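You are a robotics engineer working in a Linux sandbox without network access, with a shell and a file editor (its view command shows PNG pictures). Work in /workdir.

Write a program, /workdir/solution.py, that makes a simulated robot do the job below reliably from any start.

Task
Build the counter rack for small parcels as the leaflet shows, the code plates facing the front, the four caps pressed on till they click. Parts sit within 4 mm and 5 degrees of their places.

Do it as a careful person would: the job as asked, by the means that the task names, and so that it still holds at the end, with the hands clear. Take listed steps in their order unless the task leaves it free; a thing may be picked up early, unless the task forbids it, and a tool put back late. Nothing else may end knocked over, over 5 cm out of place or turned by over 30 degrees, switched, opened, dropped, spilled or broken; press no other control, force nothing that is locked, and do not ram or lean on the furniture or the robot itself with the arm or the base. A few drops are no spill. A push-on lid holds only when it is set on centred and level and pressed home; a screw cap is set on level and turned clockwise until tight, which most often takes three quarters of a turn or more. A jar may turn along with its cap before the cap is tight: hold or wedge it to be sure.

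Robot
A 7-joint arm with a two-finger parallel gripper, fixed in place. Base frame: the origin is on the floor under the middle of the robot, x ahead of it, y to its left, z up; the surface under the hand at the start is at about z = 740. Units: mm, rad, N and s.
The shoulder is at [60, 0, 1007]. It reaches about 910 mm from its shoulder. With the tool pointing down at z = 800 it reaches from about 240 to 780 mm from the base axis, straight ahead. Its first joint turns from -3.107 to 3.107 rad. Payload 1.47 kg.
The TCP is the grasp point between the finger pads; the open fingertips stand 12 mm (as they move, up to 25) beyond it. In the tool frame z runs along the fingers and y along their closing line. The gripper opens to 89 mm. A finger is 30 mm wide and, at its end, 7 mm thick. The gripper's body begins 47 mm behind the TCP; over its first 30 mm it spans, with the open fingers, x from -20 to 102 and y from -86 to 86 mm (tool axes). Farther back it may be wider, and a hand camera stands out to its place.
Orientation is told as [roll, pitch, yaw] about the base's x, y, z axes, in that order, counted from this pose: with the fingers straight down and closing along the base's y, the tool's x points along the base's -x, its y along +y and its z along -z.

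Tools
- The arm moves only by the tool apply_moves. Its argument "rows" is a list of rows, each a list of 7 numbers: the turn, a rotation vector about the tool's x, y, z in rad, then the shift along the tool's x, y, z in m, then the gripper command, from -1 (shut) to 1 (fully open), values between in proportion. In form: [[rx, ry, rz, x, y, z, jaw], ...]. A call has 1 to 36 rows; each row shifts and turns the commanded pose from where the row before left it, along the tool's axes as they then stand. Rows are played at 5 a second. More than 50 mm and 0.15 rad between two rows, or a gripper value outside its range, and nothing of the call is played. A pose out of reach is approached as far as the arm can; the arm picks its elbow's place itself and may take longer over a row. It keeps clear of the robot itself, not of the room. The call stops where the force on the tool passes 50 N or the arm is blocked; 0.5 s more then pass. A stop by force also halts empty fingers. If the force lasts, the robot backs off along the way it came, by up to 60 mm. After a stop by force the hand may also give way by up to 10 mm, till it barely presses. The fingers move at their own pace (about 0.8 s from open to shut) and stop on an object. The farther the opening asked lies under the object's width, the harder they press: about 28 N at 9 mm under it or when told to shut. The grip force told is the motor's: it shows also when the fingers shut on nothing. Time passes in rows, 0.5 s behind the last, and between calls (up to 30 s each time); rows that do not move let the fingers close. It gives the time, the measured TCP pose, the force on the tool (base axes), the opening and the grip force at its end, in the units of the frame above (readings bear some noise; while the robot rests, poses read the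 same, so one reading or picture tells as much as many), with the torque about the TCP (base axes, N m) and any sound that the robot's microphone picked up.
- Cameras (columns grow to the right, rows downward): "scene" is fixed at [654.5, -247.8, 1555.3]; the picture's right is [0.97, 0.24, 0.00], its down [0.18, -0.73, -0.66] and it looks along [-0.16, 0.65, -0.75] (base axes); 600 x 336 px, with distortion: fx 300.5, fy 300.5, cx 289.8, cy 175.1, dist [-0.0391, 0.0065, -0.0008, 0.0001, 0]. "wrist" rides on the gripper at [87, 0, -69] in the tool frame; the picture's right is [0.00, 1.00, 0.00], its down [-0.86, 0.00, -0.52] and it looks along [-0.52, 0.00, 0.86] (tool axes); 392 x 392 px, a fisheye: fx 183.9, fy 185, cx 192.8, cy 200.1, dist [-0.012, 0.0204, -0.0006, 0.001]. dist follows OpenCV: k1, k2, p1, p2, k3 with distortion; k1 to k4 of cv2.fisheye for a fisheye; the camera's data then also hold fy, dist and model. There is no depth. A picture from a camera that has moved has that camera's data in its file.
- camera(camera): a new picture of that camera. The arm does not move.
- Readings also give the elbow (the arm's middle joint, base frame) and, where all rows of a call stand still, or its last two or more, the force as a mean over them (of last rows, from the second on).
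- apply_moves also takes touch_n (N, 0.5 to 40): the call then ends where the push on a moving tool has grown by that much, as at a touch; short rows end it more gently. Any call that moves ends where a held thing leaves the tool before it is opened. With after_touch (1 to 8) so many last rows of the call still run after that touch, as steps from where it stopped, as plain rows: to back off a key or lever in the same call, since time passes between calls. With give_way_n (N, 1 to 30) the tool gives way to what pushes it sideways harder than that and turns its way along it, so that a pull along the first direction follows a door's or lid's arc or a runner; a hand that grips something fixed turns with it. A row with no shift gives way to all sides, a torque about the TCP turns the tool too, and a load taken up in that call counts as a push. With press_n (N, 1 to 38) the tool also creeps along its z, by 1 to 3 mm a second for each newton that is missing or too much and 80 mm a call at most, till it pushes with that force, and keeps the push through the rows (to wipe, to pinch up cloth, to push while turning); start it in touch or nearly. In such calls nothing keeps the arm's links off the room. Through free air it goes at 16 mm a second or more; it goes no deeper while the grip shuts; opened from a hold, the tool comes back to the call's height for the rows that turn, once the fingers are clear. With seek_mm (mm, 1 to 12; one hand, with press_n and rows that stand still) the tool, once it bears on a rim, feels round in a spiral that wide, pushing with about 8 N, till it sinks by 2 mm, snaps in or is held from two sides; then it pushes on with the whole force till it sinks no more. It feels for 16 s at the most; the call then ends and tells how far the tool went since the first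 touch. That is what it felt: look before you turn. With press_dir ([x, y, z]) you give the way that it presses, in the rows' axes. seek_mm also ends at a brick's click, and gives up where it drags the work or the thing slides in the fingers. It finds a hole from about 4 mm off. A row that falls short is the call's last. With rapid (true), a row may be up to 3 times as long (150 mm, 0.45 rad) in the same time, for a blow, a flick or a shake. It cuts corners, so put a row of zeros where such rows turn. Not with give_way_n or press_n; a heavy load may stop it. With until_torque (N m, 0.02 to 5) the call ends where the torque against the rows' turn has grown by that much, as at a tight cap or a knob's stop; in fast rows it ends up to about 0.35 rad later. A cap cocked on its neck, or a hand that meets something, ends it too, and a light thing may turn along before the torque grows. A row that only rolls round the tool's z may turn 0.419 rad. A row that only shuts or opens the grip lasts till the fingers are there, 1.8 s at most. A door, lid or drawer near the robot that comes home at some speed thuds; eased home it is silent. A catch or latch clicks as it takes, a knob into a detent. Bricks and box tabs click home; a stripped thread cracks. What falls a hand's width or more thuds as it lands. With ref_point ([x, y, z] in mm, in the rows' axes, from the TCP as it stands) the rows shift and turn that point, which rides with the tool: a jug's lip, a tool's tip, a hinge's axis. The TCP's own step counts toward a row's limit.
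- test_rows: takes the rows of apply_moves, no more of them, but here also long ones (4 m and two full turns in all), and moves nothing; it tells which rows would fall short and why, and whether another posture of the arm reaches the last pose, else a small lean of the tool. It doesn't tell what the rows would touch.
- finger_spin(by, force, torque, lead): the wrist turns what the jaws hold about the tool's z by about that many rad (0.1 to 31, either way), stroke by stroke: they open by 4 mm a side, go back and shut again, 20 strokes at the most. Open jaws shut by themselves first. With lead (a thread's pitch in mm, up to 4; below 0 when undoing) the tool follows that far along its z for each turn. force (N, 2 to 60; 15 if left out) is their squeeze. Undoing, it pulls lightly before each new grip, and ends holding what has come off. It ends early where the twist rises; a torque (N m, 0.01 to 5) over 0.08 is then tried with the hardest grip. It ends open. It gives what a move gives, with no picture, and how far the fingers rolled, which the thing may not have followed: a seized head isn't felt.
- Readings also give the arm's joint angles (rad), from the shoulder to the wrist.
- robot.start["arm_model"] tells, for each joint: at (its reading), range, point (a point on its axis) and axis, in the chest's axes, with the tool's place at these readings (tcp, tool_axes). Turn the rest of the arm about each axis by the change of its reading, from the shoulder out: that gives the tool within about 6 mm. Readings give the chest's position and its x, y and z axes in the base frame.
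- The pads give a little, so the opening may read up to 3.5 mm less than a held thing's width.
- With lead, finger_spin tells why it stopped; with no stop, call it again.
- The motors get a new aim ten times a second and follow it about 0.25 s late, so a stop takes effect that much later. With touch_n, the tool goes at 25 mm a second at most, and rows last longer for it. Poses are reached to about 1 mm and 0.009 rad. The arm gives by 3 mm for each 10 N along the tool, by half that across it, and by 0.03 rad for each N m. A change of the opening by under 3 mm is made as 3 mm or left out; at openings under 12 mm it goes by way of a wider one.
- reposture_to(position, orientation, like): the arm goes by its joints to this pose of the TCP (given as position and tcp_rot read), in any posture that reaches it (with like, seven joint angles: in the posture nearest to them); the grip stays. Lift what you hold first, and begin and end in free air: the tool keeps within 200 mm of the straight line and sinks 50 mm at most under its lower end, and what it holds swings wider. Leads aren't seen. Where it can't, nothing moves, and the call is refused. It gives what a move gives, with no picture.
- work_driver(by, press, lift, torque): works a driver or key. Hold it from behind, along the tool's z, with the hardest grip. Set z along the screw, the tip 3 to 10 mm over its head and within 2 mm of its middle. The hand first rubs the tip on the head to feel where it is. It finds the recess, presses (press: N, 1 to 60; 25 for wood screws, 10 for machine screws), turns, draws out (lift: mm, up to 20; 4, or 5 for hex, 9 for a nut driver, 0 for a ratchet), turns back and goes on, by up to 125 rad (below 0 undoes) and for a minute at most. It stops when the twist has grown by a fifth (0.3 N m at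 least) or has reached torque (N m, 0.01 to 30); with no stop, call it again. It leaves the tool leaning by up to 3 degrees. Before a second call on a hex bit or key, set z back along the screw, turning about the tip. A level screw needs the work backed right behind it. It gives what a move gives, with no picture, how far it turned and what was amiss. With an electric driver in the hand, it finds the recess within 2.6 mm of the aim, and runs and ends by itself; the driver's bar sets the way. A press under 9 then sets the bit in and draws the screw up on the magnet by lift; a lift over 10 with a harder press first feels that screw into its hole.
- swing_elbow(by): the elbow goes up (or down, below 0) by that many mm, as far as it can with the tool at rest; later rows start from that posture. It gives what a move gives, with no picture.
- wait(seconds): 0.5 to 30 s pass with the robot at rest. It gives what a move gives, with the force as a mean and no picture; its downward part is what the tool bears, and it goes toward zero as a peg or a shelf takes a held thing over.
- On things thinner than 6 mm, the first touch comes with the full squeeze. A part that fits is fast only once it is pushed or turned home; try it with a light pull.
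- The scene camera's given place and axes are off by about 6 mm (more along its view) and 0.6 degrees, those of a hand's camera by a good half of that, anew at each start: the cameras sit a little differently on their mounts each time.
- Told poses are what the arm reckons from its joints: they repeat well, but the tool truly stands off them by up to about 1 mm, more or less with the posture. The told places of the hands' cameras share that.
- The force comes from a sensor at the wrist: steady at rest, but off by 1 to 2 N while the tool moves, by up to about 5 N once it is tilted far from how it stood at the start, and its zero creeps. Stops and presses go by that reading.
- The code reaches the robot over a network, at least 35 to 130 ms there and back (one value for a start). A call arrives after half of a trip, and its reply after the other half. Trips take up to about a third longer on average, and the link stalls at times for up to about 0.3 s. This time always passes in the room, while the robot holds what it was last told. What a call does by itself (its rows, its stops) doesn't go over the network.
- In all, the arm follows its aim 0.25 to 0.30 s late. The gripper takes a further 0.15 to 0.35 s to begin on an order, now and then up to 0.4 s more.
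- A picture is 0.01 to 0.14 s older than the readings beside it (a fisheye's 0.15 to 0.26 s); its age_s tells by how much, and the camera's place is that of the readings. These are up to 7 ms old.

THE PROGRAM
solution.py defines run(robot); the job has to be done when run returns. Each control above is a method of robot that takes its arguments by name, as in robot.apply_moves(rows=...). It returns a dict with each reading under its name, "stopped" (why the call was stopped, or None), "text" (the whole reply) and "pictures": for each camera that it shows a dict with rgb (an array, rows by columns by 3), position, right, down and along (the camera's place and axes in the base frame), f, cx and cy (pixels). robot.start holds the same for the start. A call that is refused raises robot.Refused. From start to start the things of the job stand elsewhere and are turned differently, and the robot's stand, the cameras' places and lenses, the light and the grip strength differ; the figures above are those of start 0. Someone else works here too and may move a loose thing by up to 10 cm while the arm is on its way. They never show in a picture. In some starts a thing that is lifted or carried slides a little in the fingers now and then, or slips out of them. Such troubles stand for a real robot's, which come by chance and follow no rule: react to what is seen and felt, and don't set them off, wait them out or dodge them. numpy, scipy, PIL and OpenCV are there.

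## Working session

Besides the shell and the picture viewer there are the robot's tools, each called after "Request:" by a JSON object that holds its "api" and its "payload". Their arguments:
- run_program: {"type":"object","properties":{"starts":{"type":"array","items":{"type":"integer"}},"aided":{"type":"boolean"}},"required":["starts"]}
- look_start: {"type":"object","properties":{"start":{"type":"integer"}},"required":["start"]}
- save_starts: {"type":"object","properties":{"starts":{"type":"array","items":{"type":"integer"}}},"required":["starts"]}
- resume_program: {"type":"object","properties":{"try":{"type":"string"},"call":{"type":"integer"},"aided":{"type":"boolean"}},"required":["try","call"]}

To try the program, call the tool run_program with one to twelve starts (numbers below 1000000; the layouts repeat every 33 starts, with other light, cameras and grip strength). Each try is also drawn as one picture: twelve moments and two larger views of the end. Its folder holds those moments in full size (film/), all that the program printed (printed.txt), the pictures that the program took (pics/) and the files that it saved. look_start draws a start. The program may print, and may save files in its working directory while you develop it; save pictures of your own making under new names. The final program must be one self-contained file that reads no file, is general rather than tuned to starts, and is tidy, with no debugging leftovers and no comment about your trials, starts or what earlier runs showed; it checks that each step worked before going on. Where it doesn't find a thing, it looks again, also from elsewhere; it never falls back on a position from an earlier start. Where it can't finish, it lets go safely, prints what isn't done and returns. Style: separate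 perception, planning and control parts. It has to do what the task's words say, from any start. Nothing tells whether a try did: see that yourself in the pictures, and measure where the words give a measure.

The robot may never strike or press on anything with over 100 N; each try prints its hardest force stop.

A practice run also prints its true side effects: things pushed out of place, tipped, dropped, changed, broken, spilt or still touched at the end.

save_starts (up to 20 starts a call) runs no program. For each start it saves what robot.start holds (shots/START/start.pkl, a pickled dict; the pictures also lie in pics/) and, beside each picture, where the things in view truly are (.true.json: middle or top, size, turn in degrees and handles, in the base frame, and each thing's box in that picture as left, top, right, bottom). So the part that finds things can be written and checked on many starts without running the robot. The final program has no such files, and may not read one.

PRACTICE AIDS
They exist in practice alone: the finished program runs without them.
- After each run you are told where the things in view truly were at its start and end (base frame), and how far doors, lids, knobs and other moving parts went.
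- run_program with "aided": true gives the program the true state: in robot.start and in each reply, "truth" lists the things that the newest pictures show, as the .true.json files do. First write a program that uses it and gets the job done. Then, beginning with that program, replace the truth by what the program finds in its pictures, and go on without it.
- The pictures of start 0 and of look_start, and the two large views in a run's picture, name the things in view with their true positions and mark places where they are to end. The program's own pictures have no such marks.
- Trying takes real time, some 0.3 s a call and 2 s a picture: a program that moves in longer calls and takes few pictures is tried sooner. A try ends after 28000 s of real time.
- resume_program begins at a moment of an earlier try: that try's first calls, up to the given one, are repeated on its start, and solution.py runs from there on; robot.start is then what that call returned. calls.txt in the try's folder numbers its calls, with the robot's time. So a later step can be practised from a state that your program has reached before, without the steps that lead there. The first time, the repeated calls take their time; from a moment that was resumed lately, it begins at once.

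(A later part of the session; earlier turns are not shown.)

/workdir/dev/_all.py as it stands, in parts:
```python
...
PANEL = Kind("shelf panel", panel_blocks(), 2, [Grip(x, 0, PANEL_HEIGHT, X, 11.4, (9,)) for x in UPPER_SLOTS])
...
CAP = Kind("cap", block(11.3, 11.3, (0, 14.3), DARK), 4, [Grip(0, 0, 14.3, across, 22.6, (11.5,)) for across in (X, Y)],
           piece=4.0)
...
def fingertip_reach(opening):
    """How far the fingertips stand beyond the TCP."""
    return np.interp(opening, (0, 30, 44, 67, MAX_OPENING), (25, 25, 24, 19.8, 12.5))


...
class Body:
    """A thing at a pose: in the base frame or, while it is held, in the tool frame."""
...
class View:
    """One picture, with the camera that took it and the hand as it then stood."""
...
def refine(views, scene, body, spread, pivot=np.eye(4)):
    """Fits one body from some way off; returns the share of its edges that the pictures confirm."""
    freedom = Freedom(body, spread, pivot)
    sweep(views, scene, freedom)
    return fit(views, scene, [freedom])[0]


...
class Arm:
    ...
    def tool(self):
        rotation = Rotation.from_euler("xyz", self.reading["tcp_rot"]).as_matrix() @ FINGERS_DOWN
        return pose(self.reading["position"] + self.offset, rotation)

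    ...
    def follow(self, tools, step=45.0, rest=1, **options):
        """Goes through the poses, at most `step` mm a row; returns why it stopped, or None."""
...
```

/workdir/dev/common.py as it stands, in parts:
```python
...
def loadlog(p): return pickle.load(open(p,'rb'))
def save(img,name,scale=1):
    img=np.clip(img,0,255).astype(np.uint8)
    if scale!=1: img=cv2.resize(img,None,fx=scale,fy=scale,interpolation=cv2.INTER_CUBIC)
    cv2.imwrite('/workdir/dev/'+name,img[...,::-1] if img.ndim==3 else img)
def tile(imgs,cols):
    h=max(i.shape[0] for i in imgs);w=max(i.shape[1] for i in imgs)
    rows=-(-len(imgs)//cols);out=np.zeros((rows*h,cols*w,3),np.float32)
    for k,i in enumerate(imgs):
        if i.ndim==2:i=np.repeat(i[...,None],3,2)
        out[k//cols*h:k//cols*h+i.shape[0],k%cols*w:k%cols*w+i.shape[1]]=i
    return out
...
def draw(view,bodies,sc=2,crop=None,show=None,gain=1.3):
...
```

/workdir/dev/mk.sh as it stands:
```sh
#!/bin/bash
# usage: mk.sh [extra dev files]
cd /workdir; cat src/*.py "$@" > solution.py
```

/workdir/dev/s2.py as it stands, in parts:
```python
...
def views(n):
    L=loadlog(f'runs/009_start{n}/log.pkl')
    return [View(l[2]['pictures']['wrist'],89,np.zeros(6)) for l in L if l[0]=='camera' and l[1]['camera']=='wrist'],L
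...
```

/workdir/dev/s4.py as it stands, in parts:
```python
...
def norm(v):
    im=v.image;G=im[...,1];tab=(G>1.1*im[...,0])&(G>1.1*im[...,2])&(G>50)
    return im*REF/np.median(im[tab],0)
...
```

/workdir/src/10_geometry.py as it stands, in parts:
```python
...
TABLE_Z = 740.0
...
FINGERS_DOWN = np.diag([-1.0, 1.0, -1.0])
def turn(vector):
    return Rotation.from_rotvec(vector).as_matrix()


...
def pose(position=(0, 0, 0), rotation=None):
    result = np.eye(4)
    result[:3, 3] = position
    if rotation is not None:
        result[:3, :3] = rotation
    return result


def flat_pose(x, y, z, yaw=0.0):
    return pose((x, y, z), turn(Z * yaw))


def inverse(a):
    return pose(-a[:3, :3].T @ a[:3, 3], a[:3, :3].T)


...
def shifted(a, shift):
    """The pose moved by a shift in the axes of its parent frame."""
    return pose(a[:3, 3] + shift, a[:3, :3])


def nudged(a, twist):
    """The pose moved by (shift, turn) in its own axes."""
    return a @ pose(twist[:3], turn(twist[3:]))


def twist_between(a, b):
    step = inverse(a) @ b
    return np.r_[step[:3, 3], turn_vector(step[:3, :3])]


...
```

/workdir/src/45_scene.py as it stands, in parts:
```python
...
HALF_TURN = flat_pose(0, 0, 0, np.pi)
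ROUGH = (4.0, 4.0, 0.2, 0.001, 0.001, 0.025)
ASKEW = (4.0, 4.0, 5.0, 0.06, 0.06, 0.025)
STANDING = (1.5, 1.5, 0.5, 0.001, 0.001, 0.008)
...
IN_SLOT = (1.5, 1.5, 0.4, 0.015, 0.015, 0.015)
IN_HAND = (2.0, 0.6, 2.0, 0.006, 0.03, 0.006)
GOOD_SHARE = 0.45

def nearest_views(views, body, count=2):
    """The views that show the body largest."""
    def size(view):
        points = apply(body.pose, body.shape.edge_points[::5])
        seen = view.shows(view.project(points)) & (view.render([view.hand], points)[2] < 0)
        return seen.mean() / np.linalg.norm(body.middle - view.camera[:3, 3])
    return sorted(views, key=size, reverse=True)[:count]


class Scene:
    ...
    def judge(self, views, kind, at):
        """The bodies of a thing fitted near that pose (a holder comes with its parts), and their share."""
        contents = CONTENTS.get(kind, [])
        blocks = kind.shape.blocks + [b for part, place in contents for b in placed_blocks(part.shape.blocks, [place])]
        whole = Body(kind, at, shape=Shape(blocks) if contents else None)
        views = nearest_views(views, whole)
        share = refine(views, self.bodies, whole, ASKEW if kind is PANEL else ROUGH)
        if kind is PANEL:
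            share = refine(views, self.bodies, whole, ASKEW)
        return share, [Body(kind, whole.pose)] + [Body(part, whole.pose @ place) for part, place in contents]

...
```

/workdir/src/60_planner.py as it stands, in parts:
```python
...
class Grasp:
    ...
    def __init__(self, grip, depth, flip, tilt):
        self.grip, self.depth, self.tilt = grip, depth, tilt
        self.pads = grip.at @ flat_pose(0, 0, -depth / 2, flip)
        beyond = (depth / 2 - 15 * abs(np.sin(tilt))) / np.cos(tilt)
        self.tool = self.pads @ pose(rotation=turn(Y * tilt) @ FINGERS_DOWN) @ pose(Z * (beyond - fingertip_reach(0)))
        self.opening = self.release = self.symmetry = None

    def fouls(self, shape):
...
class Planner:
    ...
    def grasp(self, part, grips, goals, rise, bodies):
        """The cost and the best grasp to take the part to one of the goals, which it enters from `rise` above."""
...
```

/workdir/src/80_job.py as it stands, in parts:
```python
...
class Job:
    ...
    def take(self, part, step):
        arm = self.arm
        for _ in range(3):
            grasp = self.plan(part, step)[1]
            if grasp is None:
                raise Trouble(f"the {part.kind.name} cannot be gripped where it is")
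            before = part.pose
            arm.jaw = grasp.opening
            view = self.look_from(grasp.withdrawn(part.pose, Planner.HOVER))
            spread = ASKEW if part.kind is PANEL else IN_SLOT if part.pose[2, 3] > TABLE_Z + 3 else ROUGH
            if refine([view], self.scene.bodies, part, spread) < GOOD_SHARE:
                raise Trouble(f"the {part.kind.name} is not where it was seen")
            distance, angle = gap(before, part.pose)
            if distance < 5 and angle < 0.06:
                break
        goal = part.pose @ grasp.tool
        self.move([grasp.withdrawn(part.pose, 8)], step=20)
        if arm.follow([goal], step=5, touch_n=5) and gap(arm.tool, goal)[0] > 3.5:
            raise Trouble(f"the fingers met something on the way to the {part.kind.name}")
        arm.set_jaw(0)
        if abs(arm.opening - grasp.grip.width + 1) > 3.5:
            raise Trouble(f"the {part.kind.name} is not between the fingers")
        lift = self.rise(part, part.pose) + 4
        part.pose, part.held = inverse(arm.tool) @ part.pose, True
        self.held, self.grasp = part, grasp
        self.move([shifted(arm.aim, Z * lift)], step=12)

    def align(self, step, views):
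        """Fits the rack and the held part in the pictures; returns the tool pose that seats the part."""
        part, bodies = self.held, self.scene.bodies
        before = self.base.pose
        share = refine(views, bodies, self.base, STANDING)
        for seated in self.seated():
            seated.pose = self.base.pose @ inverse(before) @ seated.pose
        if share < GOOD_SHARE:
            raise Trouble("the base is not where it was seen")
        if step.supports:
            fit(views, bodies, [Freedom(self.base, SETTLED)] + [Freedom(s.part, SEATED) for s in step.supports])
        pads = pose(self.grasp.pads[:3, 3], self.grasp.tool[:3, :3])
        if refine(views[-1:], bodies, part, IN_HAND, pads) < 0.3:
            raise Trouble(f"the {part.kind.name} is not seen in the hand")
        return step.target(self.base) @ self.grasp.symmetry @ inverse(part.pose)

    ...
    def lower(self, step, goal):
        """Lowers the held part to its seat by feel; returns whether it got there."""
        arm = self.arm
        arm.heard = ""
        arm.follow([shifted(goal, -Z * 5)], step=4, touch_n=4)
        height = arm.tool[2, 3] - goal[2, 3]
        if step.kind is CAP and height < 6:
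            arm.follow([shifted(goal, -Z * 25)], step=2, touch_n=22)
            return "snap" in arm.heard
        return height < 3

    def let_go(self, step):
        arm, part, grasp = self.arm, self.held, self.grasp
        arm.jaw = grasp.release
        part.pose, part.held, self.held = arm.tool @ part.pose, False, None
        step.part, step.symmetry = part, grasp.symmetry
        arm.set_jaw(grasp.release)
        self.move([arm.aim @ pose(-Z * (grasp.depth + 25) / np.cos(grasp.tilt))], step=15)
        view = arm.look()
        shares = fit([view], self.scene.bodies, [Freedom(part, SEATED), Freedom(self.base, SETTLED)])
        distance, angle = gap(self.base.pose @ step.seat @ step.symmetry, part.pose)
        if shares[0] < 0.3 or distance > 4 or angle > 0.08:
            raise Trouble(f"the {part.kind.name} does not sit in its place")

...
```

```bash
cd /workdir; cat runs/010_start0/log.txt; cat > dev/show.py <<'EOF'
# usage: show.py RUN fit# [fit#...]   (overlay of the last view of each fit; 'p12' = plain picture of call 12)
exec(open('/workdir/dev/common.py').read())
KINDS={k.name:k for k in globals().copy().values() if isinstance(k,Kind)}
def load(run):
    d=glob.glob(f'/workdir/runs/{run}*')[0];return loadlog(d+'/log.pkl'),loadlog(d+'/fits.pkl')
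def fitstate(L,F,i):
    vs,bs,n,m=F[i]
    V=[View(L[j][2]['pictures']['wrist'],o,m.copy()) for j,o in vs]
    return V,[Body(KINDS[k],p,h) for k,p,h in bs],n
if __name__=='__main__':
    L,F=load(sys.argv[1]);out=[];sc=int(os.environ.get('SC',2));crop=eval(os.environ.get('CROP','(0,20,392,330)'))
    for a in sys.argv[2:]:
        if a[0]=='p':
            im=list(L[int(a[1:])][2]['pictures'].values())[-1]['rgb'].astype(np.float32)*1.3
            out.append(cv2.resize(im,None,fx=sc,fy=sc,interpolation=cv2.INTER_CUBIC)[crop[1]*sc:crop[3]*sc,crop[0]*sc:crop[2]*sc]);continue
        V,B,n=fitstate(L,F,int(a));out.append(draw(V[-1],B,sc,crop,B[:n]))
    save(tile(out,int(os.environ.get('COLS',2))),'a.png')
EOF
python dev/show.py 010 0 1 2
```

```text
[ 20    46] mount (2.3 -1.8 -1.8 | -0.2 0.1 -0.1) offset [ 0.  -1.  -0.1]
[ 20    46]     base [471.4 410.1 761.8] -47.5 0.1
[ 20    46]     leaflet [652.4 563.1 872.5] -34.8 0.0
[ 20    46]     tray [656.7 190.4 747.2] -45.2 0.0
[ 20    46]     shelf panel [179.  523.4 763.1] 44.8 0.4
[ 20    46]     front beam [316.7 240.7 753. ] -51.0 0.0
[ 20    46]     rear beam [370.5 278.6 753. ] 135.4 0.0
[ 20    46]     wire back [283.4 818.6 766. ] 60.2 0.0
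[ 20    46]     stand [342.9 604.1 753.7] 134.9 0.0
[ 20    46]     cap [488.1 158.2 747.1] 44.3 0.0
[ 20    46]     cap [696.7  39.2 747.1] 44.8 0.0
[ 20    46]     cap [605.4  44.5 747.1] 44.5 0.0
[ 20    46]     cap [471.3  76.9 747.2] 44.5 0.0
[ 20    46]     green code plate [566.4 174.1 762.9] -45.2 0.0
[ 20    46]     purple code plate [639.7 100.3 763. ] -45.2 0.0
[ 22    71]   fit#0 green code plate 0.55 (0.6 0.2 -0.0 | -0.3 0.2 -0.0);
[ 24    74]   follow {'step': 5, 'touch_n': 5} stop: None left (0.3 -0.5 0.0 | 0.1 0.1 -0.2) F [0.  0.1 0. ] w 25.7 
[ 26    78] TOOK green code plate tilt 0 depth 17 open 26 w 3.9 F [-0.1  0.1  0. ] q [0.3 1.2]
[ 28    81]   fit#1 base 0.80 (-0.1 0.6 0.2 | -0.0 0.0 -0.0);
[ 28    81]   fit#2 green code plate* 0.65 (-0.1 -0.3 0.1 | 0.0 -0.8 -0.0);
[ 30    83]   fit#3 base 0.82 (0.0 -0.4 0.0 | -0.0 0.0 0.0);
[ 30    83]   fit#4 green code plate* 0.46 (0.6 0.8 -0.4 | -0.0 0.6 0.1);
[ 32    87]   follow {'step': 4, 'touch_n': 4} stop: stopped in row 4: the force on the tool changed by as much as was asked; the commanded pos left (0.6 0.1 -11.7 | -0.1 -0.3 -0.2) F [ 0.3 -0.1  0. ] w 3.9 
[ 32    87] LOWER green code plate False height 6.7 z in base 22.7 q [0.4 1.8] 
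[ 34    88]   fit#5 base 0.81 (0.1 0.0 0.0 | -0.0 0.0 -0.0);
[ 34    88]   fit#6 green code plate* 0.50 (0.6 0.1 0.0 | 0.1 1.0 -0.0);
[ 36    91]   follow {'step': 4, 'touch_n': 4} stop: stopped in row 4: the force on the tool changed by as much as was asked; the commanded pos left (-0.0 0.2 -12.6 | 0.3 0.3 0.3) F [ 0.4 -0.4  0.2] w 3.9 
[ 36    91] LOWER green code plate False height 7.6 z in base 23.6 q [0.4 1.8] 
[ 38    92]   fit#7 base 0.81 (-0.1 0.2 0.0 | -0.0 0.0 0.0);
[ 38    92]   fit#8 green code plate* 0.34 (0.2 0.2 -0.4 | -0.0 0.0 0.1);
[ 40    95]   follow {'step': 4, 'touch_n': 4} stop: stopped in row 4: the force on the tool changed by as much as was asked; the commanded pos left (0.5 -0.2 -12.6 | -0.2 0.3 -0.1) F [ 1.7 -1.3  0.1] w 3.9 
[ 40    95] LOWER green code plate False height 7.6 z in base 23.6 q [0.4 1.7] 
[ 42    96]   fit#9 base 0.81 (0.0 -0.2 -0.2 | -0.0 0.0 -0.0);
[ 42    96]   fit#10 green code plate* 0.45 (0.4 0.2 -0.8 | -0.1 -0.5 0.1);
[ 44    99]   follow {'step': 4, 'touch_n': 4} stop: stopped in row 3: the force on the tool changed by as much as was asked; the commanded pos left (-0.7 -0.7 -16.8 | -0.1 -0.2 -0.2) F [-0.1 -0.1  0.5] w 3.9 
[ 44    99] LOWER green code plate False height 11.8 z in base 27.8 q [0.4 1.8] 
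[ 46   100]   fit#11 base 0.81 (-0.2 0.1 0.1 | -0.0 0.0 0.0);
[ 46   100]   fit#12 green code plate* 0.29 (-0.2 0.5 -0.2 | -0.1 -0.5 0.2);
[ 46   100] TROUBLE the green code plate is not seen in the hand
Traceback (most recent call last):
  File "solution.py", line 1407, in run
    try: _run(rec)
         ~~~~^^^^^
  File "solution.py", line 1348, in run
    Job(robot).run()
    ~~~~~~~~~~~~~~^^
  File "solution.py", line 1343, in run
    self.put(step)
    ~~~~~~~~^^^^^^
  File "solution.py", line 1305, in put
    goal = self.align(step, views + [arm.look()]) @ pose((*offset, 0))
           ~~~~~~~~~~^^^^^^^^^^^^^^^^^^^^^^^^^^^^
  File "solution.py", line 1290, in align
    raise Trouble(f"the {part.kind.name} is not seen in the hand")
<run_path>.Trouble: the green code plate is not seen in the hand
```

View /workdir/dev/a.png

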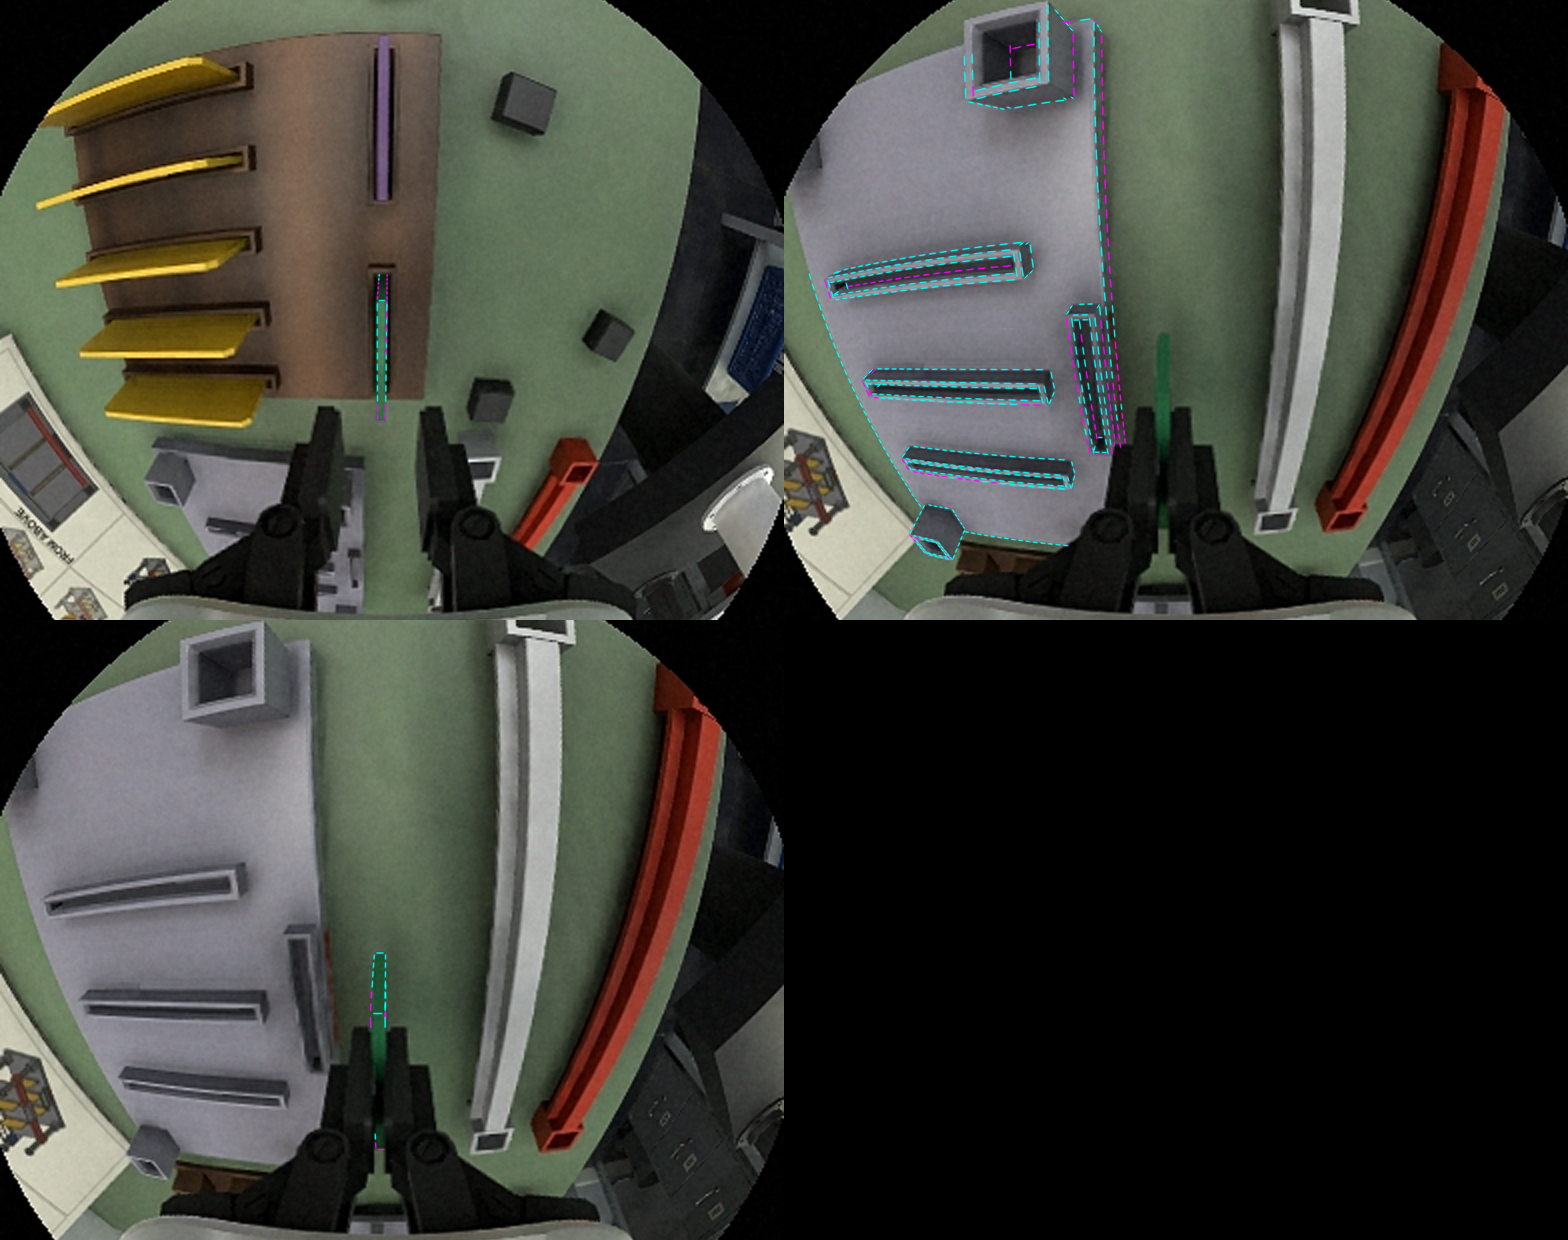

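```bash
cd /workdir; SC=4 CROP="(100,100,290,290)" python dev/show.py 010 p28 p30 4 12; cat runs/010_start0/calls.txt | tail -22; python - <<'EOF'
import pickle
L=pickle.load(open('/workdir/runs/010_start0/log.pkl','rb'))
for i in (31,32,36,44): print(L[i][2]['text'])
EOF
```

```text
25 76.3 s apply_moves
26 77.6 s apply_moves
27 81.3 s apply_moves
28 81.5 s camera
29 83.4 s apply_moves
30 83.6 s camera
31 85.1 s apply_moves
32 86.6 s apply_moves
33 87.7 s apply_moves
34 87.8 s camera
35 89.4 s apply_moves
36 90.8 s apply_moves
37 91.9 s apply_moves
38 92.0 s camera
39 93.7 s apply_moves
40 95.1 s apply_moves
41 96.2 s apply_moves
42 96.3 s camera
43 97.9 s apply_moves
44 99.1 s apply_moves
45 100.1 s apply_moves
46 100.3 s camera
clock: 85.1
position: [418.1, 361.8, 814.2]
tcp_rot: [0.002, -0.003, 2.313]
force: [0.1, 0.0, -0.3]
ft_torque: [0.0, 0.01, 0.01]
grip_width: 3.9
finger_force: 25.8
joint angles: [0.424, 0.368, 0.38, 2.07, -0.195, 0.74, 1.756]
elbow: [189.1, 80.0, 1263.0]
joints allow a turn about the tool's z of: [1.396, -5.411]
chest position: [0.0, -0.2, 1006.9]
chest axes: [[1.0, 0.0, 0.0], [0.0, 1.0, 0.0], [0.0, 0.0, 1.0]]
clock: 86.6
position: [417.7, 361.7, 806.5]
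tcp_rot: [0.002, -0.003, 2.313]
force: [0.3, -0.1, 0.0]
ft_torque: [0.0, 0.02, 0.01]
grip_width: 3.9
finger_force: 25.9
joint angles: [0.429, 0.382, 0.374, 2.075, -0.202, 0.721, 1.763]
elbow: [192.1, 82.1, 1261.0]
joints allow a turn about the tool's z of: [1.396, -5.411]
chest position: [0.0, -0.2, 1006.9]
chest axes: [[1.0, 0.0, 0.0], [0.0, 1.0, 0.0], [0.0, 0.0, 1.0]]
stopped in row 4: the force on the tool changed by as much as was asked; the commanded pose now lies on the row's line, as far along as the tool got
clock: 90.8
position: [417.3, 362.3, 807.6]
tcp_rot: [-0.002, -0.01, 2.304]
force: [0.4, -0.4, 0.2]
ft_torque: [-0.05, 0.02, 0.02]
grip_width: 3.9
finger_force: 25.5
joint angles: [0.429, 0.379, 0.374, 2.077, -0.192, 0.716, 1.761]
elbow: [192.1, 80.9, 1261.0]
joints allow a turn about the tool's z of: [1.396, -5.411]
chest position: [0.0, -0.2, 1006.9]
chest axes: [[1.0, 0.0, 0.0], [0.0, 1.0, 0.0], [0.0, 0.0, 1.0]]
stopped in row 4: the force on the tool changed by as much as was asked; the commanded pose now lies on the row's line, as far along as the tool got
clock: 99.1
position: [418.1, 365.1, 810.4]
tcp_rot: [0.002, -0.011, 2.315]
force: [-0.1, -0.1, 0.5]
ft_torque: [-0.02, 0.01, 0.0]
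grip_width: 3.9
finger_force: 25.8
joint angles: [0.435, 0.38, 0.374, 2.063, -0.188, 0.731, 1.752]
elbow: [192.1, 82.0, 1261.0]
joints allow a turn about the tool's z of: [1.396, -5.411]
chest position: [0.0, -0.2, 1006.9]
chest axes: [[1.0, 0.0, 0.0], [0.0, 1.0, 0.0], [0.0, 0.0, 1.0]]
stopped in row 3: the force on the tool changed by as much as was asked; the commanded pose now lies on the row's line, as far along as the tool got
```

View /workdir/dev/a.png

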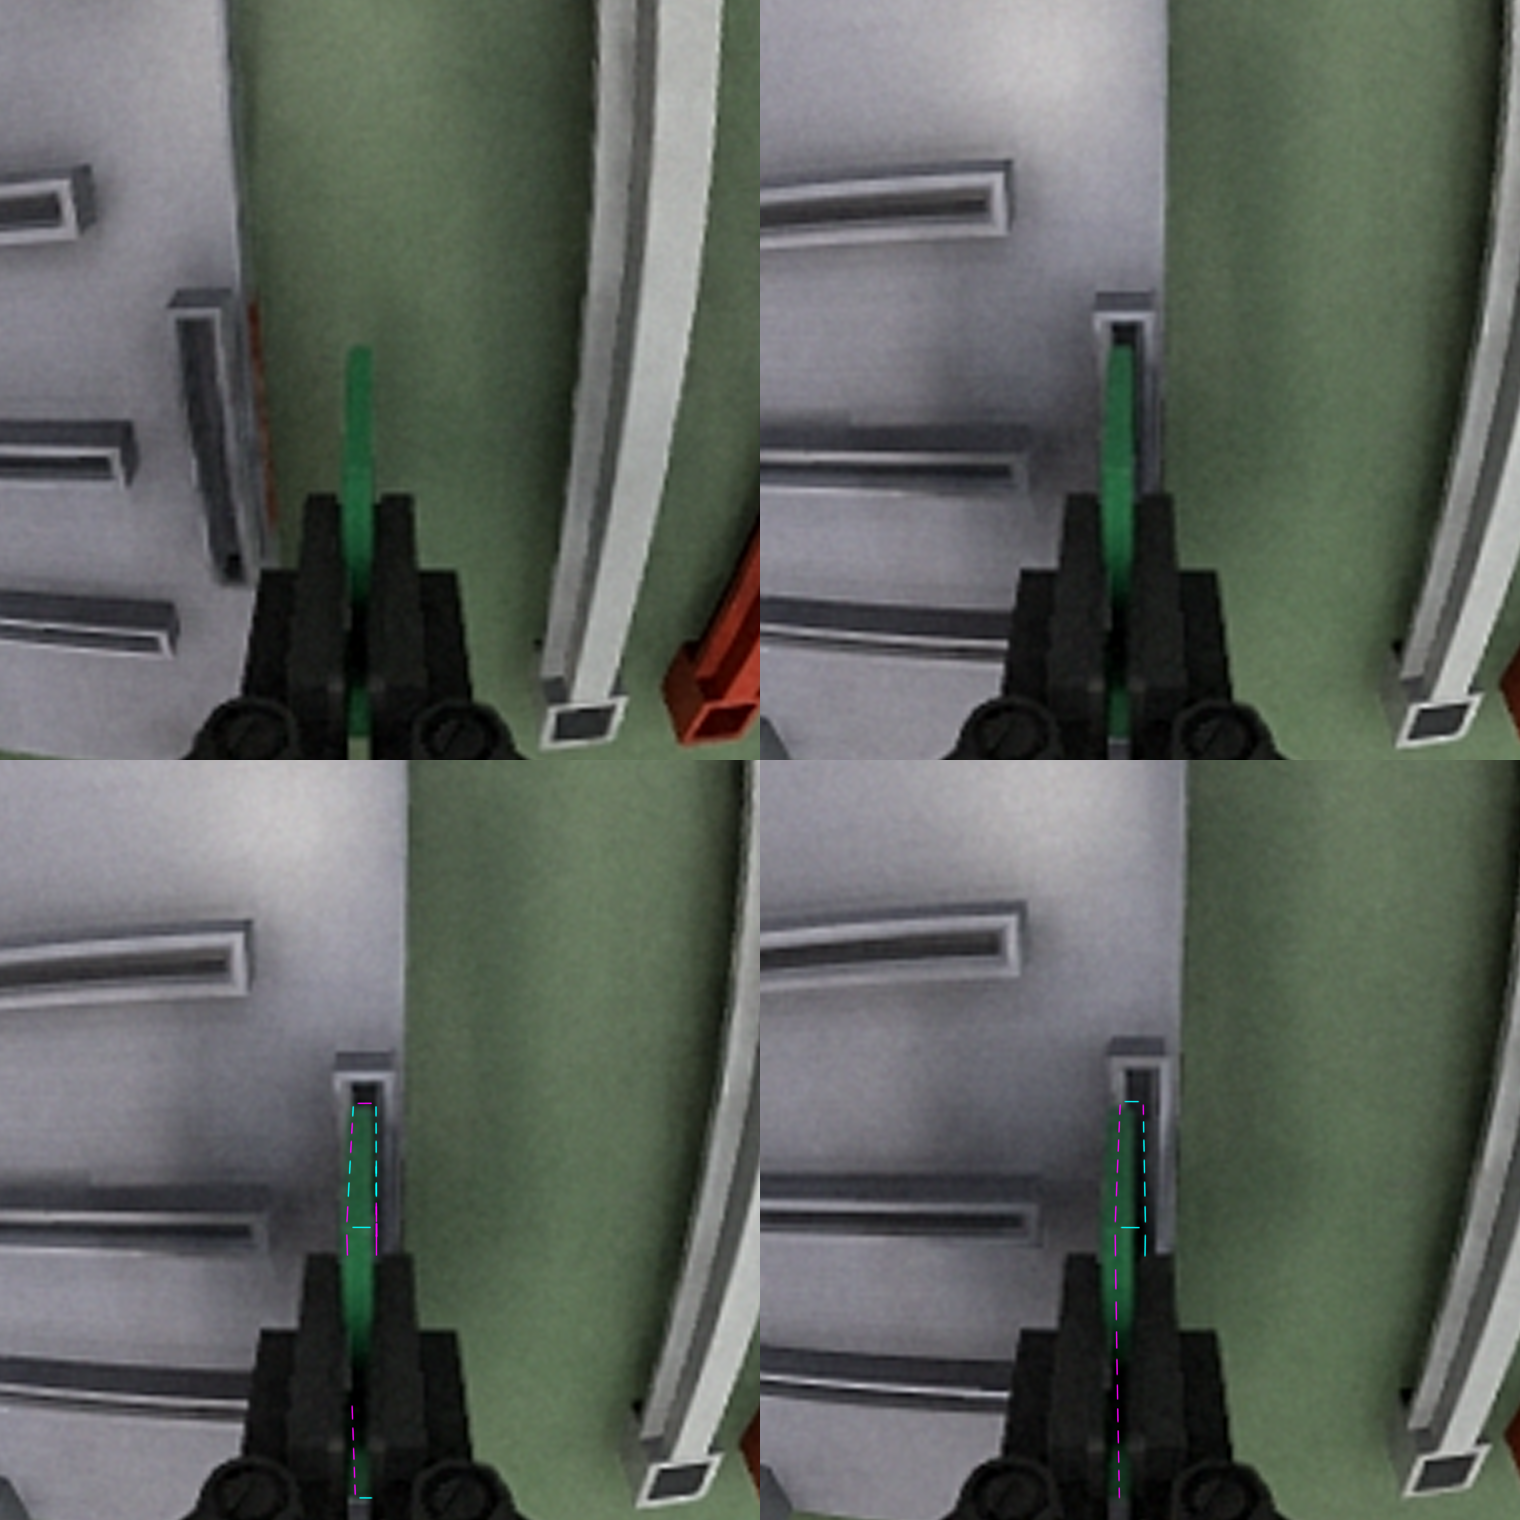

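```bash
cd /workdir; cat > dev/z1.py <<'EOF'
exec(open('/workdir/dev/show.py').read().split("if __name__")[0])
L,F=load('010')
def z(i,c,sc=8,g=.6):
    im=L[i][2]['pictures']['wrist']['rgb'].astype(np.float32)[c[1]:c[3],c[0]:c[2]]
    return cv2.resize(255*(im/200)**g,None,fx=sc,fy=sc,interpolation=cv2.INTER_CUBIC)
print([i for i,l in enumerate(L) if l[0]=='camera'])
save(tile([z(28,(80,10,170,100)),z(30,(120,20,210,110)),z(28,(50,120,140,210)),z(22,(150,110,240,200))],2),'a.png')
EOF
python dev/z1.py
```

```text
[4, 6, 8, 10, 12, 14, 16, 18, 20, 22, 28, 30, 34, 38, 42, 46]
```

View /workdir/dev/a.png

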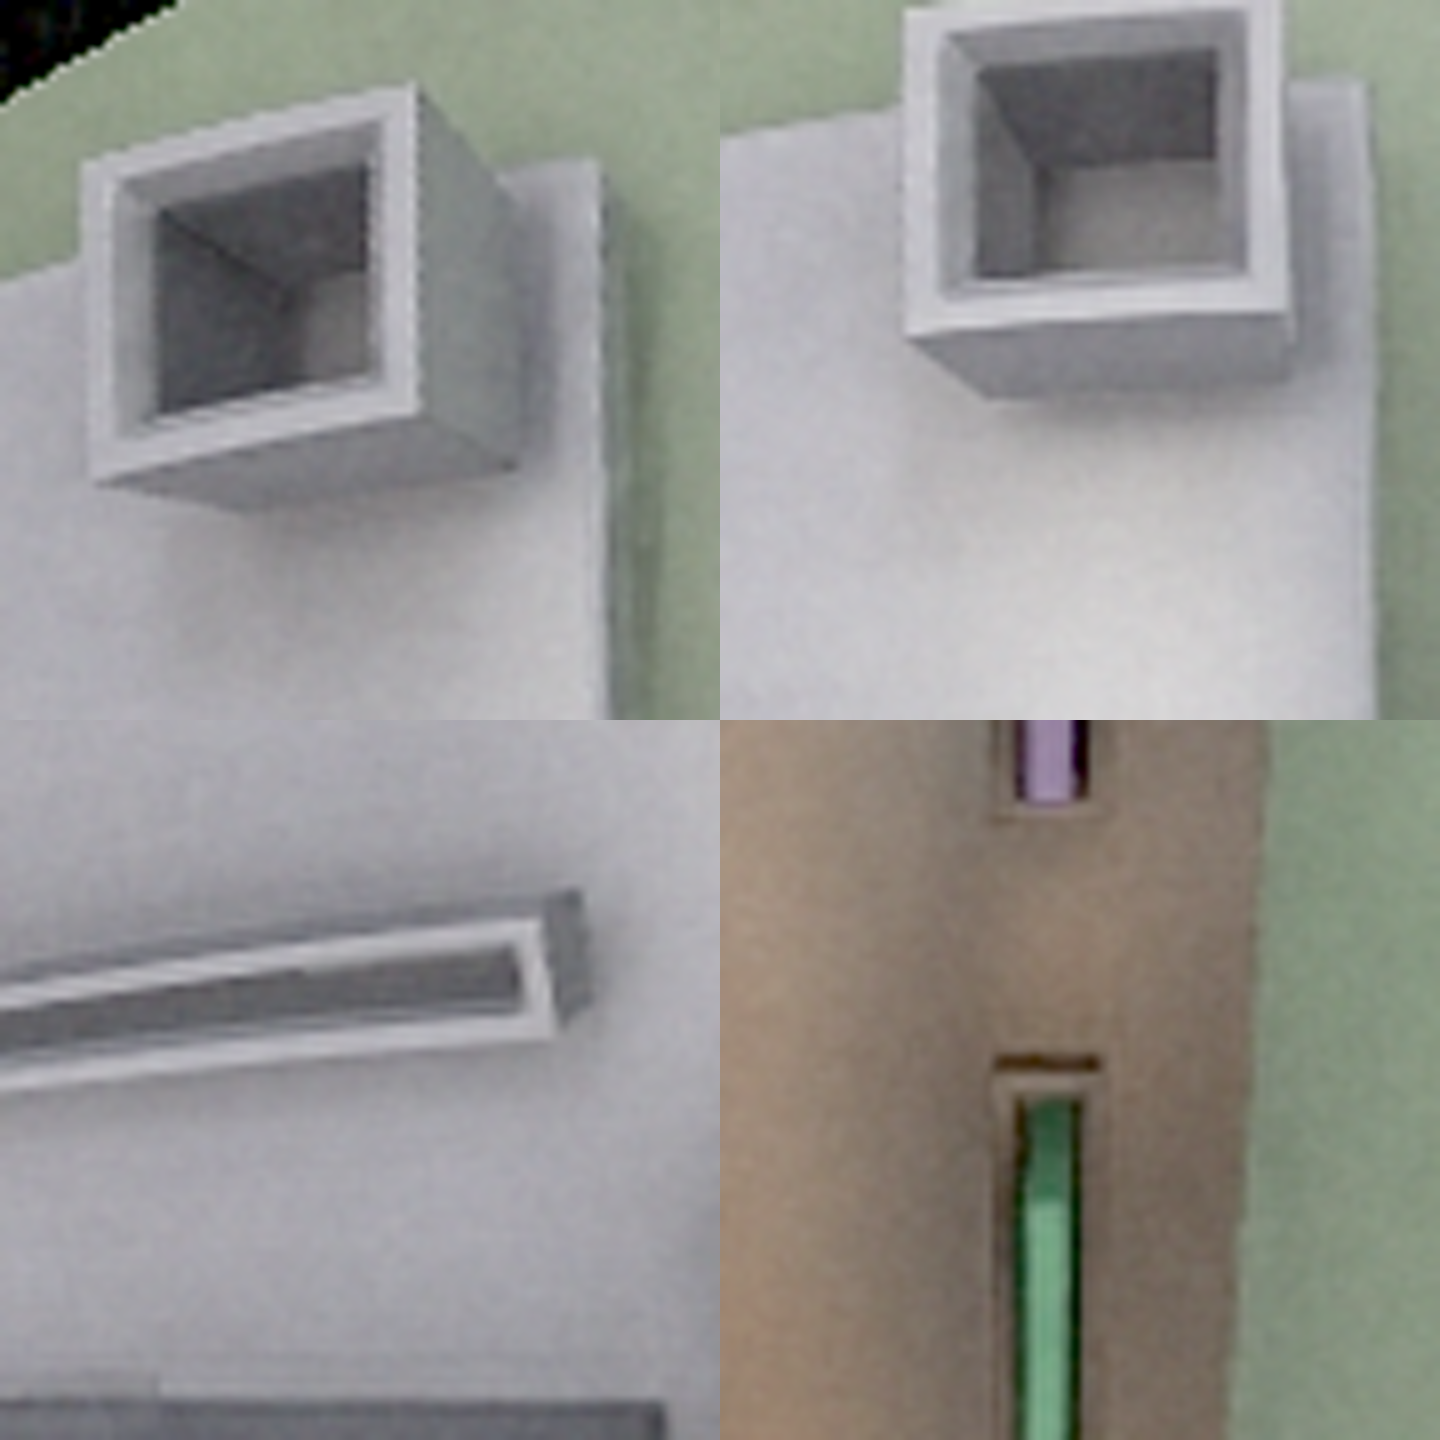

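```bash
cd /workdir; cat > solution.py <<'EOF'
import numpy as np
def show(n,r):
    print(n,r['clock'],r['position'],r['tcp_rot'],r.get('mean force',r['force']),r['grip_width'],r['stopped'],r.get('heard',''),[l for l in r['text'].split('\n') if ':' not in l[:20]][:2])
def run(robot):
    show('start',robot.start)
    up=lambda d:robot.apply_moves(rows=[[0,0,0,0,0,-d/1000,-1],[0]*6+[-1]])
    r=robot.apply_moves(rows=[[0,0,0,0,0,.002,-1]]*6,touch_n=12);show('plain12',r)
    show('up',up(max(0,813-r['position'][2])))
    r=robot.apply_moves(rows=[[0,0,0,0,0,.003,-1]]*6,touch_n=4);show('touch',r)
    r=robot.apply_moves(rows=[[0,0,0,0,0,0,-1]]*3,press_n=10,seek_mm=3,press_dir=[0,0,1]);show('seek',r);print(r['text'][-300:])
    show('up',up(max(0,813-r['position'][2])))
    robot.apply_moves(rows=[[0,0,0,0,.0014,0,-1],[0]*6+[-1]])
    r=robot.apply_moves(rows=[[0,0,0,0,0,.002,-1]]*10,give_way_n=1,touch_n=10);show('give',r)
    show('up',up(max(0,813-r['position'][2])))
    robot.apply_moves(rows=[[0,0,0,0,-.003,0,-1],[0]*6+[-1]])
    r=robot.apply_moves(rows=[[0,0,0,0,0,.003,-1]]*6,touch_n=4);show('touch',r)
    r=robot.apply_moves(rows=[[0,0,0,0,0,0,-1]]*3,press_n=10,seek_mm=3,press_dir=[0,0,1]);show('seek',r);print(r['text'][-300:])
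EOF
```

```text
(no output)
```

Request:
{"api": "resume_program", "payload": {"try": "010_start0", "call": 32}}

```text
start 0: the program ran to its end; ended at 115 s after 11 calls; force stops 0; side effects: rack plate low is still touched; picture: runs/011_start0/film.png
truly, at the start (base frame, mm): rack base middle [470.0, 412.0, 762.0], turned -47.0 degrees; rack post middle [343.0, 644.0, 833.0], turned -45.0 degrees; rack post middle [380.0, 607.0, 833.0], turned -45.0 degrees; rack post middle [303.0, 605.0, 833.0], turned -45.0 degrees; rack post middle [340.0, 568.0, 833.0], turned -45.0 degrees; front beam middle [316.0, 242.0, 753.0], turned -51.0 degrees; rear beam middle [371.0, 281.0, 753.0], turned -44.0 degrees; shelf panel middle [178.0, 525.0, 764.0], turned 45.0 degrees; wire back middle [282.0, 821.0, 766.0], turned 61.0 degrees; shelf divider middle [628.0, 277.0, 768.0], turned -45.0 degrees; shelf divider middle [656.0, 249.0, 768.0], turned -45.0 degrees; shelf divider middle [684.0, 221.0, 768.0], turned -45.0 degrees; shelf divider middle [713.0, 192.0, 768.0], turned -45.0 degrees; shelf divider middle [741.0, 164.0, 768.0], turned -45.0 degrees; code plate middle [566.0, 176.0, 763.0], turned -45.0 degrees; code plate middle [640.0, 103.0, 763.0], turned -45.0 degrees
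truly, at the end (base frame, mm): rack base middle [470.0, 412.0, 762.0], turned -47.0 degrees; rack post middle [343.0, 644.0, 833.0], turned -45.0 degrees; rack post middle [380.0, 607.0, 833.0], turned -45.0 degrees; front beam middle [316.0, 242.0, 753.0], turned -51.0 degrees; rear beam middle [371.0, 281.0, 753.0], turned -44.0 degrees; shelf panel middle [178.0, 525.0, 764.0], turned 45.0 degrees; wire back middle [282.0, 821.0, 766.0], turned 61.0 degrees; shelf divider middle [628.0, 277.0, 768.0], turned -45.0 degrees; shelf divider middle [656.0, 249.0, 768.0], turned -45.0 degrees; shelf divider middle [684.0, 221.0, 768.0], turned -45.0 degrees; shelf divider middle [713.0, 192.0, 768.0], turned -45.0 degrees; shelf divider middle [741.0, 164.0, 768.0], turned -45.0 degrees; code plate middle [416.0, 361.0, 774.0], turned -47.0 degrees; code plate middle [640.0, 103.0, 763.0], turned -45.0 degrees; post cap middle [488.0, 161.0, 747.0], turned -50.0 degrees; post cap middle [471.0, 79.0, 747.0], turned -65.0 degrees
004, 2.313] [0.2, 0.0, -0.2] 3.9 None  ["joints allow a turn about the tool's z of: [1.396, -5.411]"]
touch 91.1 [417.3, 361.7, 800.1] [0.002, -0.002, 2.313] [-0.1, -0.1, 0.1] 3.9 stopped in row 5: the force on the tool changed by as much as was asked; the commanded pose now lies on the row's line, as far along as the tool got  ["joints allow a turn about the tool's z of: [1.396, -5.411]"]
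seek 99.4 [416.9, 359.5, 799.7] [-0.031, -0.002, 2.313] [-0.92, -0.6, 7.82] 3.9 stopped in row 3: it sank and bears again, or is held from two sides; the commanded pose is now the measured one  ["joints allow a turn about the tool's z of: [1.396, -5.411]", 'the tool went since the first touch: [-0.7, -2.3, 0.0]']
the tool's z of: [1.396, -5.411]
the tool went since the first touch: [-0.7, -2.3, 0.0]
chest position: [0.0, -0.2, 1006.9]
chest axes: [[1.0, 0.0, 0.0], [0.0, 1.0, 0.0], [0.0, 0.0, 1.0]]
stopped in row 3: it sank and bears again, or is held from two sides; the commanded pose is now the measured one
up 100.5 [416.7, 359.5, 812.7] [-0.031, -0.003, 2.314] [0.0, 0.1, -0.3] 3.9 None  ["joints allow a turn about the tool's z of: [1.396, -5.411]"]
give 104.1 [416.6, 359.5, 799.8] [-0.031, -0.002, 2.313] [0.4, 0.4, 1.1] 3.9 stopped in row 10: the force on the tool changed by as much as was asked; the commanded pose now lies on the row's line, as far along as the tool got  ["joints allow a turn about the tool's z of: [1.396, -5.411]"]
up 105.2 [416.4, 359.5, 812.8] [-0.031, -0.003, 2.314] [0.0, 0.2, 0.1] 3.9 None  ["joints allow a turn about the tool's z of: [1.396, -5.411]"]
touch 107.5 [419.2, 361.7, 809.8] [-0.031, -0.003, 2.313] [0.1, 0.3, 0.4] 3.9 stopped in row 3: the force on the tool changed by as much as was asked; the commanded pose now lies on the row's line, as far along as the tool got  ["joints allow a turn about the tool's z of: [1.396, -5.411]"]
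seek 114.9 [416.0, 359.5, 799.9] [-0.052, -0.002, 2.313] [-0.31, -0.38, 7.18] 3.9 stopped in row 3: it sank and bears again, or is held from two sides; the commanded pose is now the measured one  ["joints allow a turn about the tool's z of: [1.396, -5.411]", 'the tool went since the first touch: [-3.4, -2.6, -10.0]']
e tool's z of: [1.396, -5.411]
the tool went since the first touch: [-3.4, -2.6, -10.0]
chest position: [0.0, -0.2, 1006.9]
chest axes: [[1.0, 0.0, 0.0], [0.0, 1.0, 0.0], [0.0, 0.0, 1.0]]
stopped in row 3: it sank and bears again, or is held from two sides; the commanded pose is now the measured one
```

```bash
cd /workdir; python - <<'EOF'
s=open('src/80_job.py').read()
a=s.index('        arm.follow([shifted(goal, -Z * 5)], step=4, touch_n=4)');b=s.index('    def let_go')
s=s[:a]+'''        for force, pace in ((3, 4), (12, 2)):
            arm.follow([shifted(goal, -Z * 7)], step=pace, touch_n=force)
            height = arm.tool[2, 3] - goal[2, 3]
            if height < 2:
                break
        if step.kind is CAP and height < 6 and "snap" not in arm.heard:
            arm.follow([shifted(goal, -Z * 25)], step=2, touch_n=22)
        return "snap" in arm.heard if step.kind is CAP else height < 3.5

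'''+s[b:]
s=s.replace('''        part.pose, part.held = inverse(arm.tool) @ part.pose, True
''','''        part.pose, part.held = grasp.between_pads(inverse(arm.tool) @ part.pose), True
''')
s=s.replace('''        pads = pose(self.grasp.pads[:3, 3], self.grasp.tool[:3, :3])
        if refine(views[-1:], bodies, part, IN_HAND, pads) < 0.3:
''','''        part.pose = self.grasp.between_pads(part.pose)
        if refine(views[-1:], bodies, part, IN_HAND, self.grasp.pads) < 0.25:
''')
s=s.replace("IN_SLOT if part.pose[2, 3] > TABLE_Z + 3 else ROUGH","IN_SLOT if part.pose[2, 3] > TABLE_Z + 3 else rough(part.kind)")
open('src/80_job.py','w').write(s)
s=open('src/60_planner.py').read()
s=s.replace('''        self.pads = grip.at @ flat_pose(0, 0, -depth / 2, flip)
        beyond = (depth / 2 - 15 * abs(np.sin(tilt))) / np.cos(tilt)
        self.tool = self.pads @ pose(rotation=turn(Y * tilt) @ FINGERS_DOWN) @ pose(Z * (beyond - fingertip_reach(0)))
        self.opening = self.release = self.symmetry = None
''','''        self.pads = grip.at @ flat_pose(0, 0, -depth / 2, flip) @ pose(rotation=turn(Y * tilt) @ FINGERS_DOWN)
        beyond = (depth / 2 - 15 * abs(np.sin(tilt))) / np.cos(tilt)
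        self.tool = self.pads @ pose(Z * (beyond - fingertip_reach(0)))
        self.opening = self.release = self.symmetry = None

    def between_pads(self, held):
        """A part's pose in the tool frame, centred and squared up as the flat pads leave it."""
        meant = inverse(self.tool) @ self.pads
        return nudged(meant, twist_between(meant, held @ self.pads) * [1, 0, 1, 0, 1, 0]) @ inverse(self.pads)
''')
open('src/60_planner.py','w').write(s)
s=open('src/45_scene.py').read()
s=s.replace("ROUGH = (4.0, 4.0, 0.2, 0.001, 0.001, 0.025)\n","")
s=s.replace("IN_HAND = (2.0, 0.6, 2.0, 0.006, 0.03, 0.006)","IN_HAND = (2.0, 0.12, 2.0, 0.002, 0.03, 0.002)")
s=s.replace('''def nearest_views(''','''def rough(kind):
    """The spread of a thing on the table that is known only from afar."""
    return 4.0, 4.0, 0.2, 0.001, 0.001, np.clip(5 / np.linalg.norm(kind.shape.high[:2]), 0.025, 0.3)


def nearest_views(''').replace("ASKEW if kind is PANEL else ROUGH","ASKEW if kind is PANEL else rough(kind)")
open('src/45_scene.py','w').write(s)
EOF
dev/mk.sh dev/dbg.py; python -c "import solution"
```

```text
(no output)
```

Request:
{"api": "run_program", "payload": {"starts": [0]}}

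```text
start 0: the program ran to its end; ended at 144 s after 74 calls; force stops 0; side effects: rack divider0 is still touched; picture: runs/012_start0/film.png
truly, at the start (base frame, mm): rack base middle [470.0, 412.0, 762.0], turned -47.0 degrees; rack post middle [343.0, 644.0, 833.0], turned -45.0 degrees; rack post middle [380.0, 607.0, 833.0], turned -45.0 degrees; rack post middle [303.0, 605.0, 833.0], turned -45.0 degrees; rack post middle [340.0, 568.0, 833.0], turned -45.0 degrees; front beam middle [316.0, 242.0, 753.0], turned -51.0 degrees; rear beam middle [371.0, 281.0, 753.0], turned -44.0 degrees; shelf panel middle [178.0, 525.0, 764.0], turned 45.0 degrees; wire back middle [282.0, 821.0, 766.0], turned 61.0 degrees; shelf divider middle [628.0, 277.0, 768.0], turned -45.0 degrees; shelf divider middle [656.0, 249.0, 768.0], turned -45.0 degrees; shelf divider middle [684.0, 221.0, 768.0], turned -45.0 degrees; shelf divider middle [713.0, 192.0, 768.0], turned -45.0 degrees; shelf divider middle [741.0, 164.0, 768.0], turned -45.0 degrees; code plate middle [566.0, 176.0, 763.0], turned -45.0 degrees; code plate middle [640.0, 103.0, 763.0], turned -45.0 degrees
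truly, at the end (base frame, mm): rack base middle [470.0, 412.0, 762.0], turned -47.0 degrees; rack post middle [343.0, 644.0, 833.0], turned -45.0 degrees; rack post middle [380.0, 607.0, 833.0], turned -45.0 degrees; rack post middle [303.0, 605.0, 833.0], turned -45.0 degrees; rack post middle [340.0, 568.0, 833.0], turned -45.0 degrees; front beam middle [316.0, 242.0, 753.0], turned -51.0 degrees; rear beam middle [371.0, 281.0, 753.0], turned -44.0 degrees; shelf panel middle [178.0, 525.0, 764.0], turned 45.0 degrees; wire back middle [282.0, 821.0, 766.0], turned 61.0 degrees; shelf divider middle [425.0, 445.0, 796.0], turned -47.0 degrees; shelf divider middle [656.0, 249.0, 768.0], turned -45.0 degrees; shelf divider middle [684.0, 221.0, 768.0], turned -45.0 degrees; shelf divider middle [713.0, 192.0, 768.0], turned -45.0 degrees; shelf divider middle [741.0, 164.0, 768.0], turned -45.0 degrees; code plate middle [416.0, 362.0, 774.0], turned -47.0 degrees; code plate middle [640.0, 103.0, 763.0], turned -45.0 degrees
EXC Trouble('the divider does not go into its place')
seated 1 calls 75 cpu 35 troubles ['the divider does not go into its place']
```

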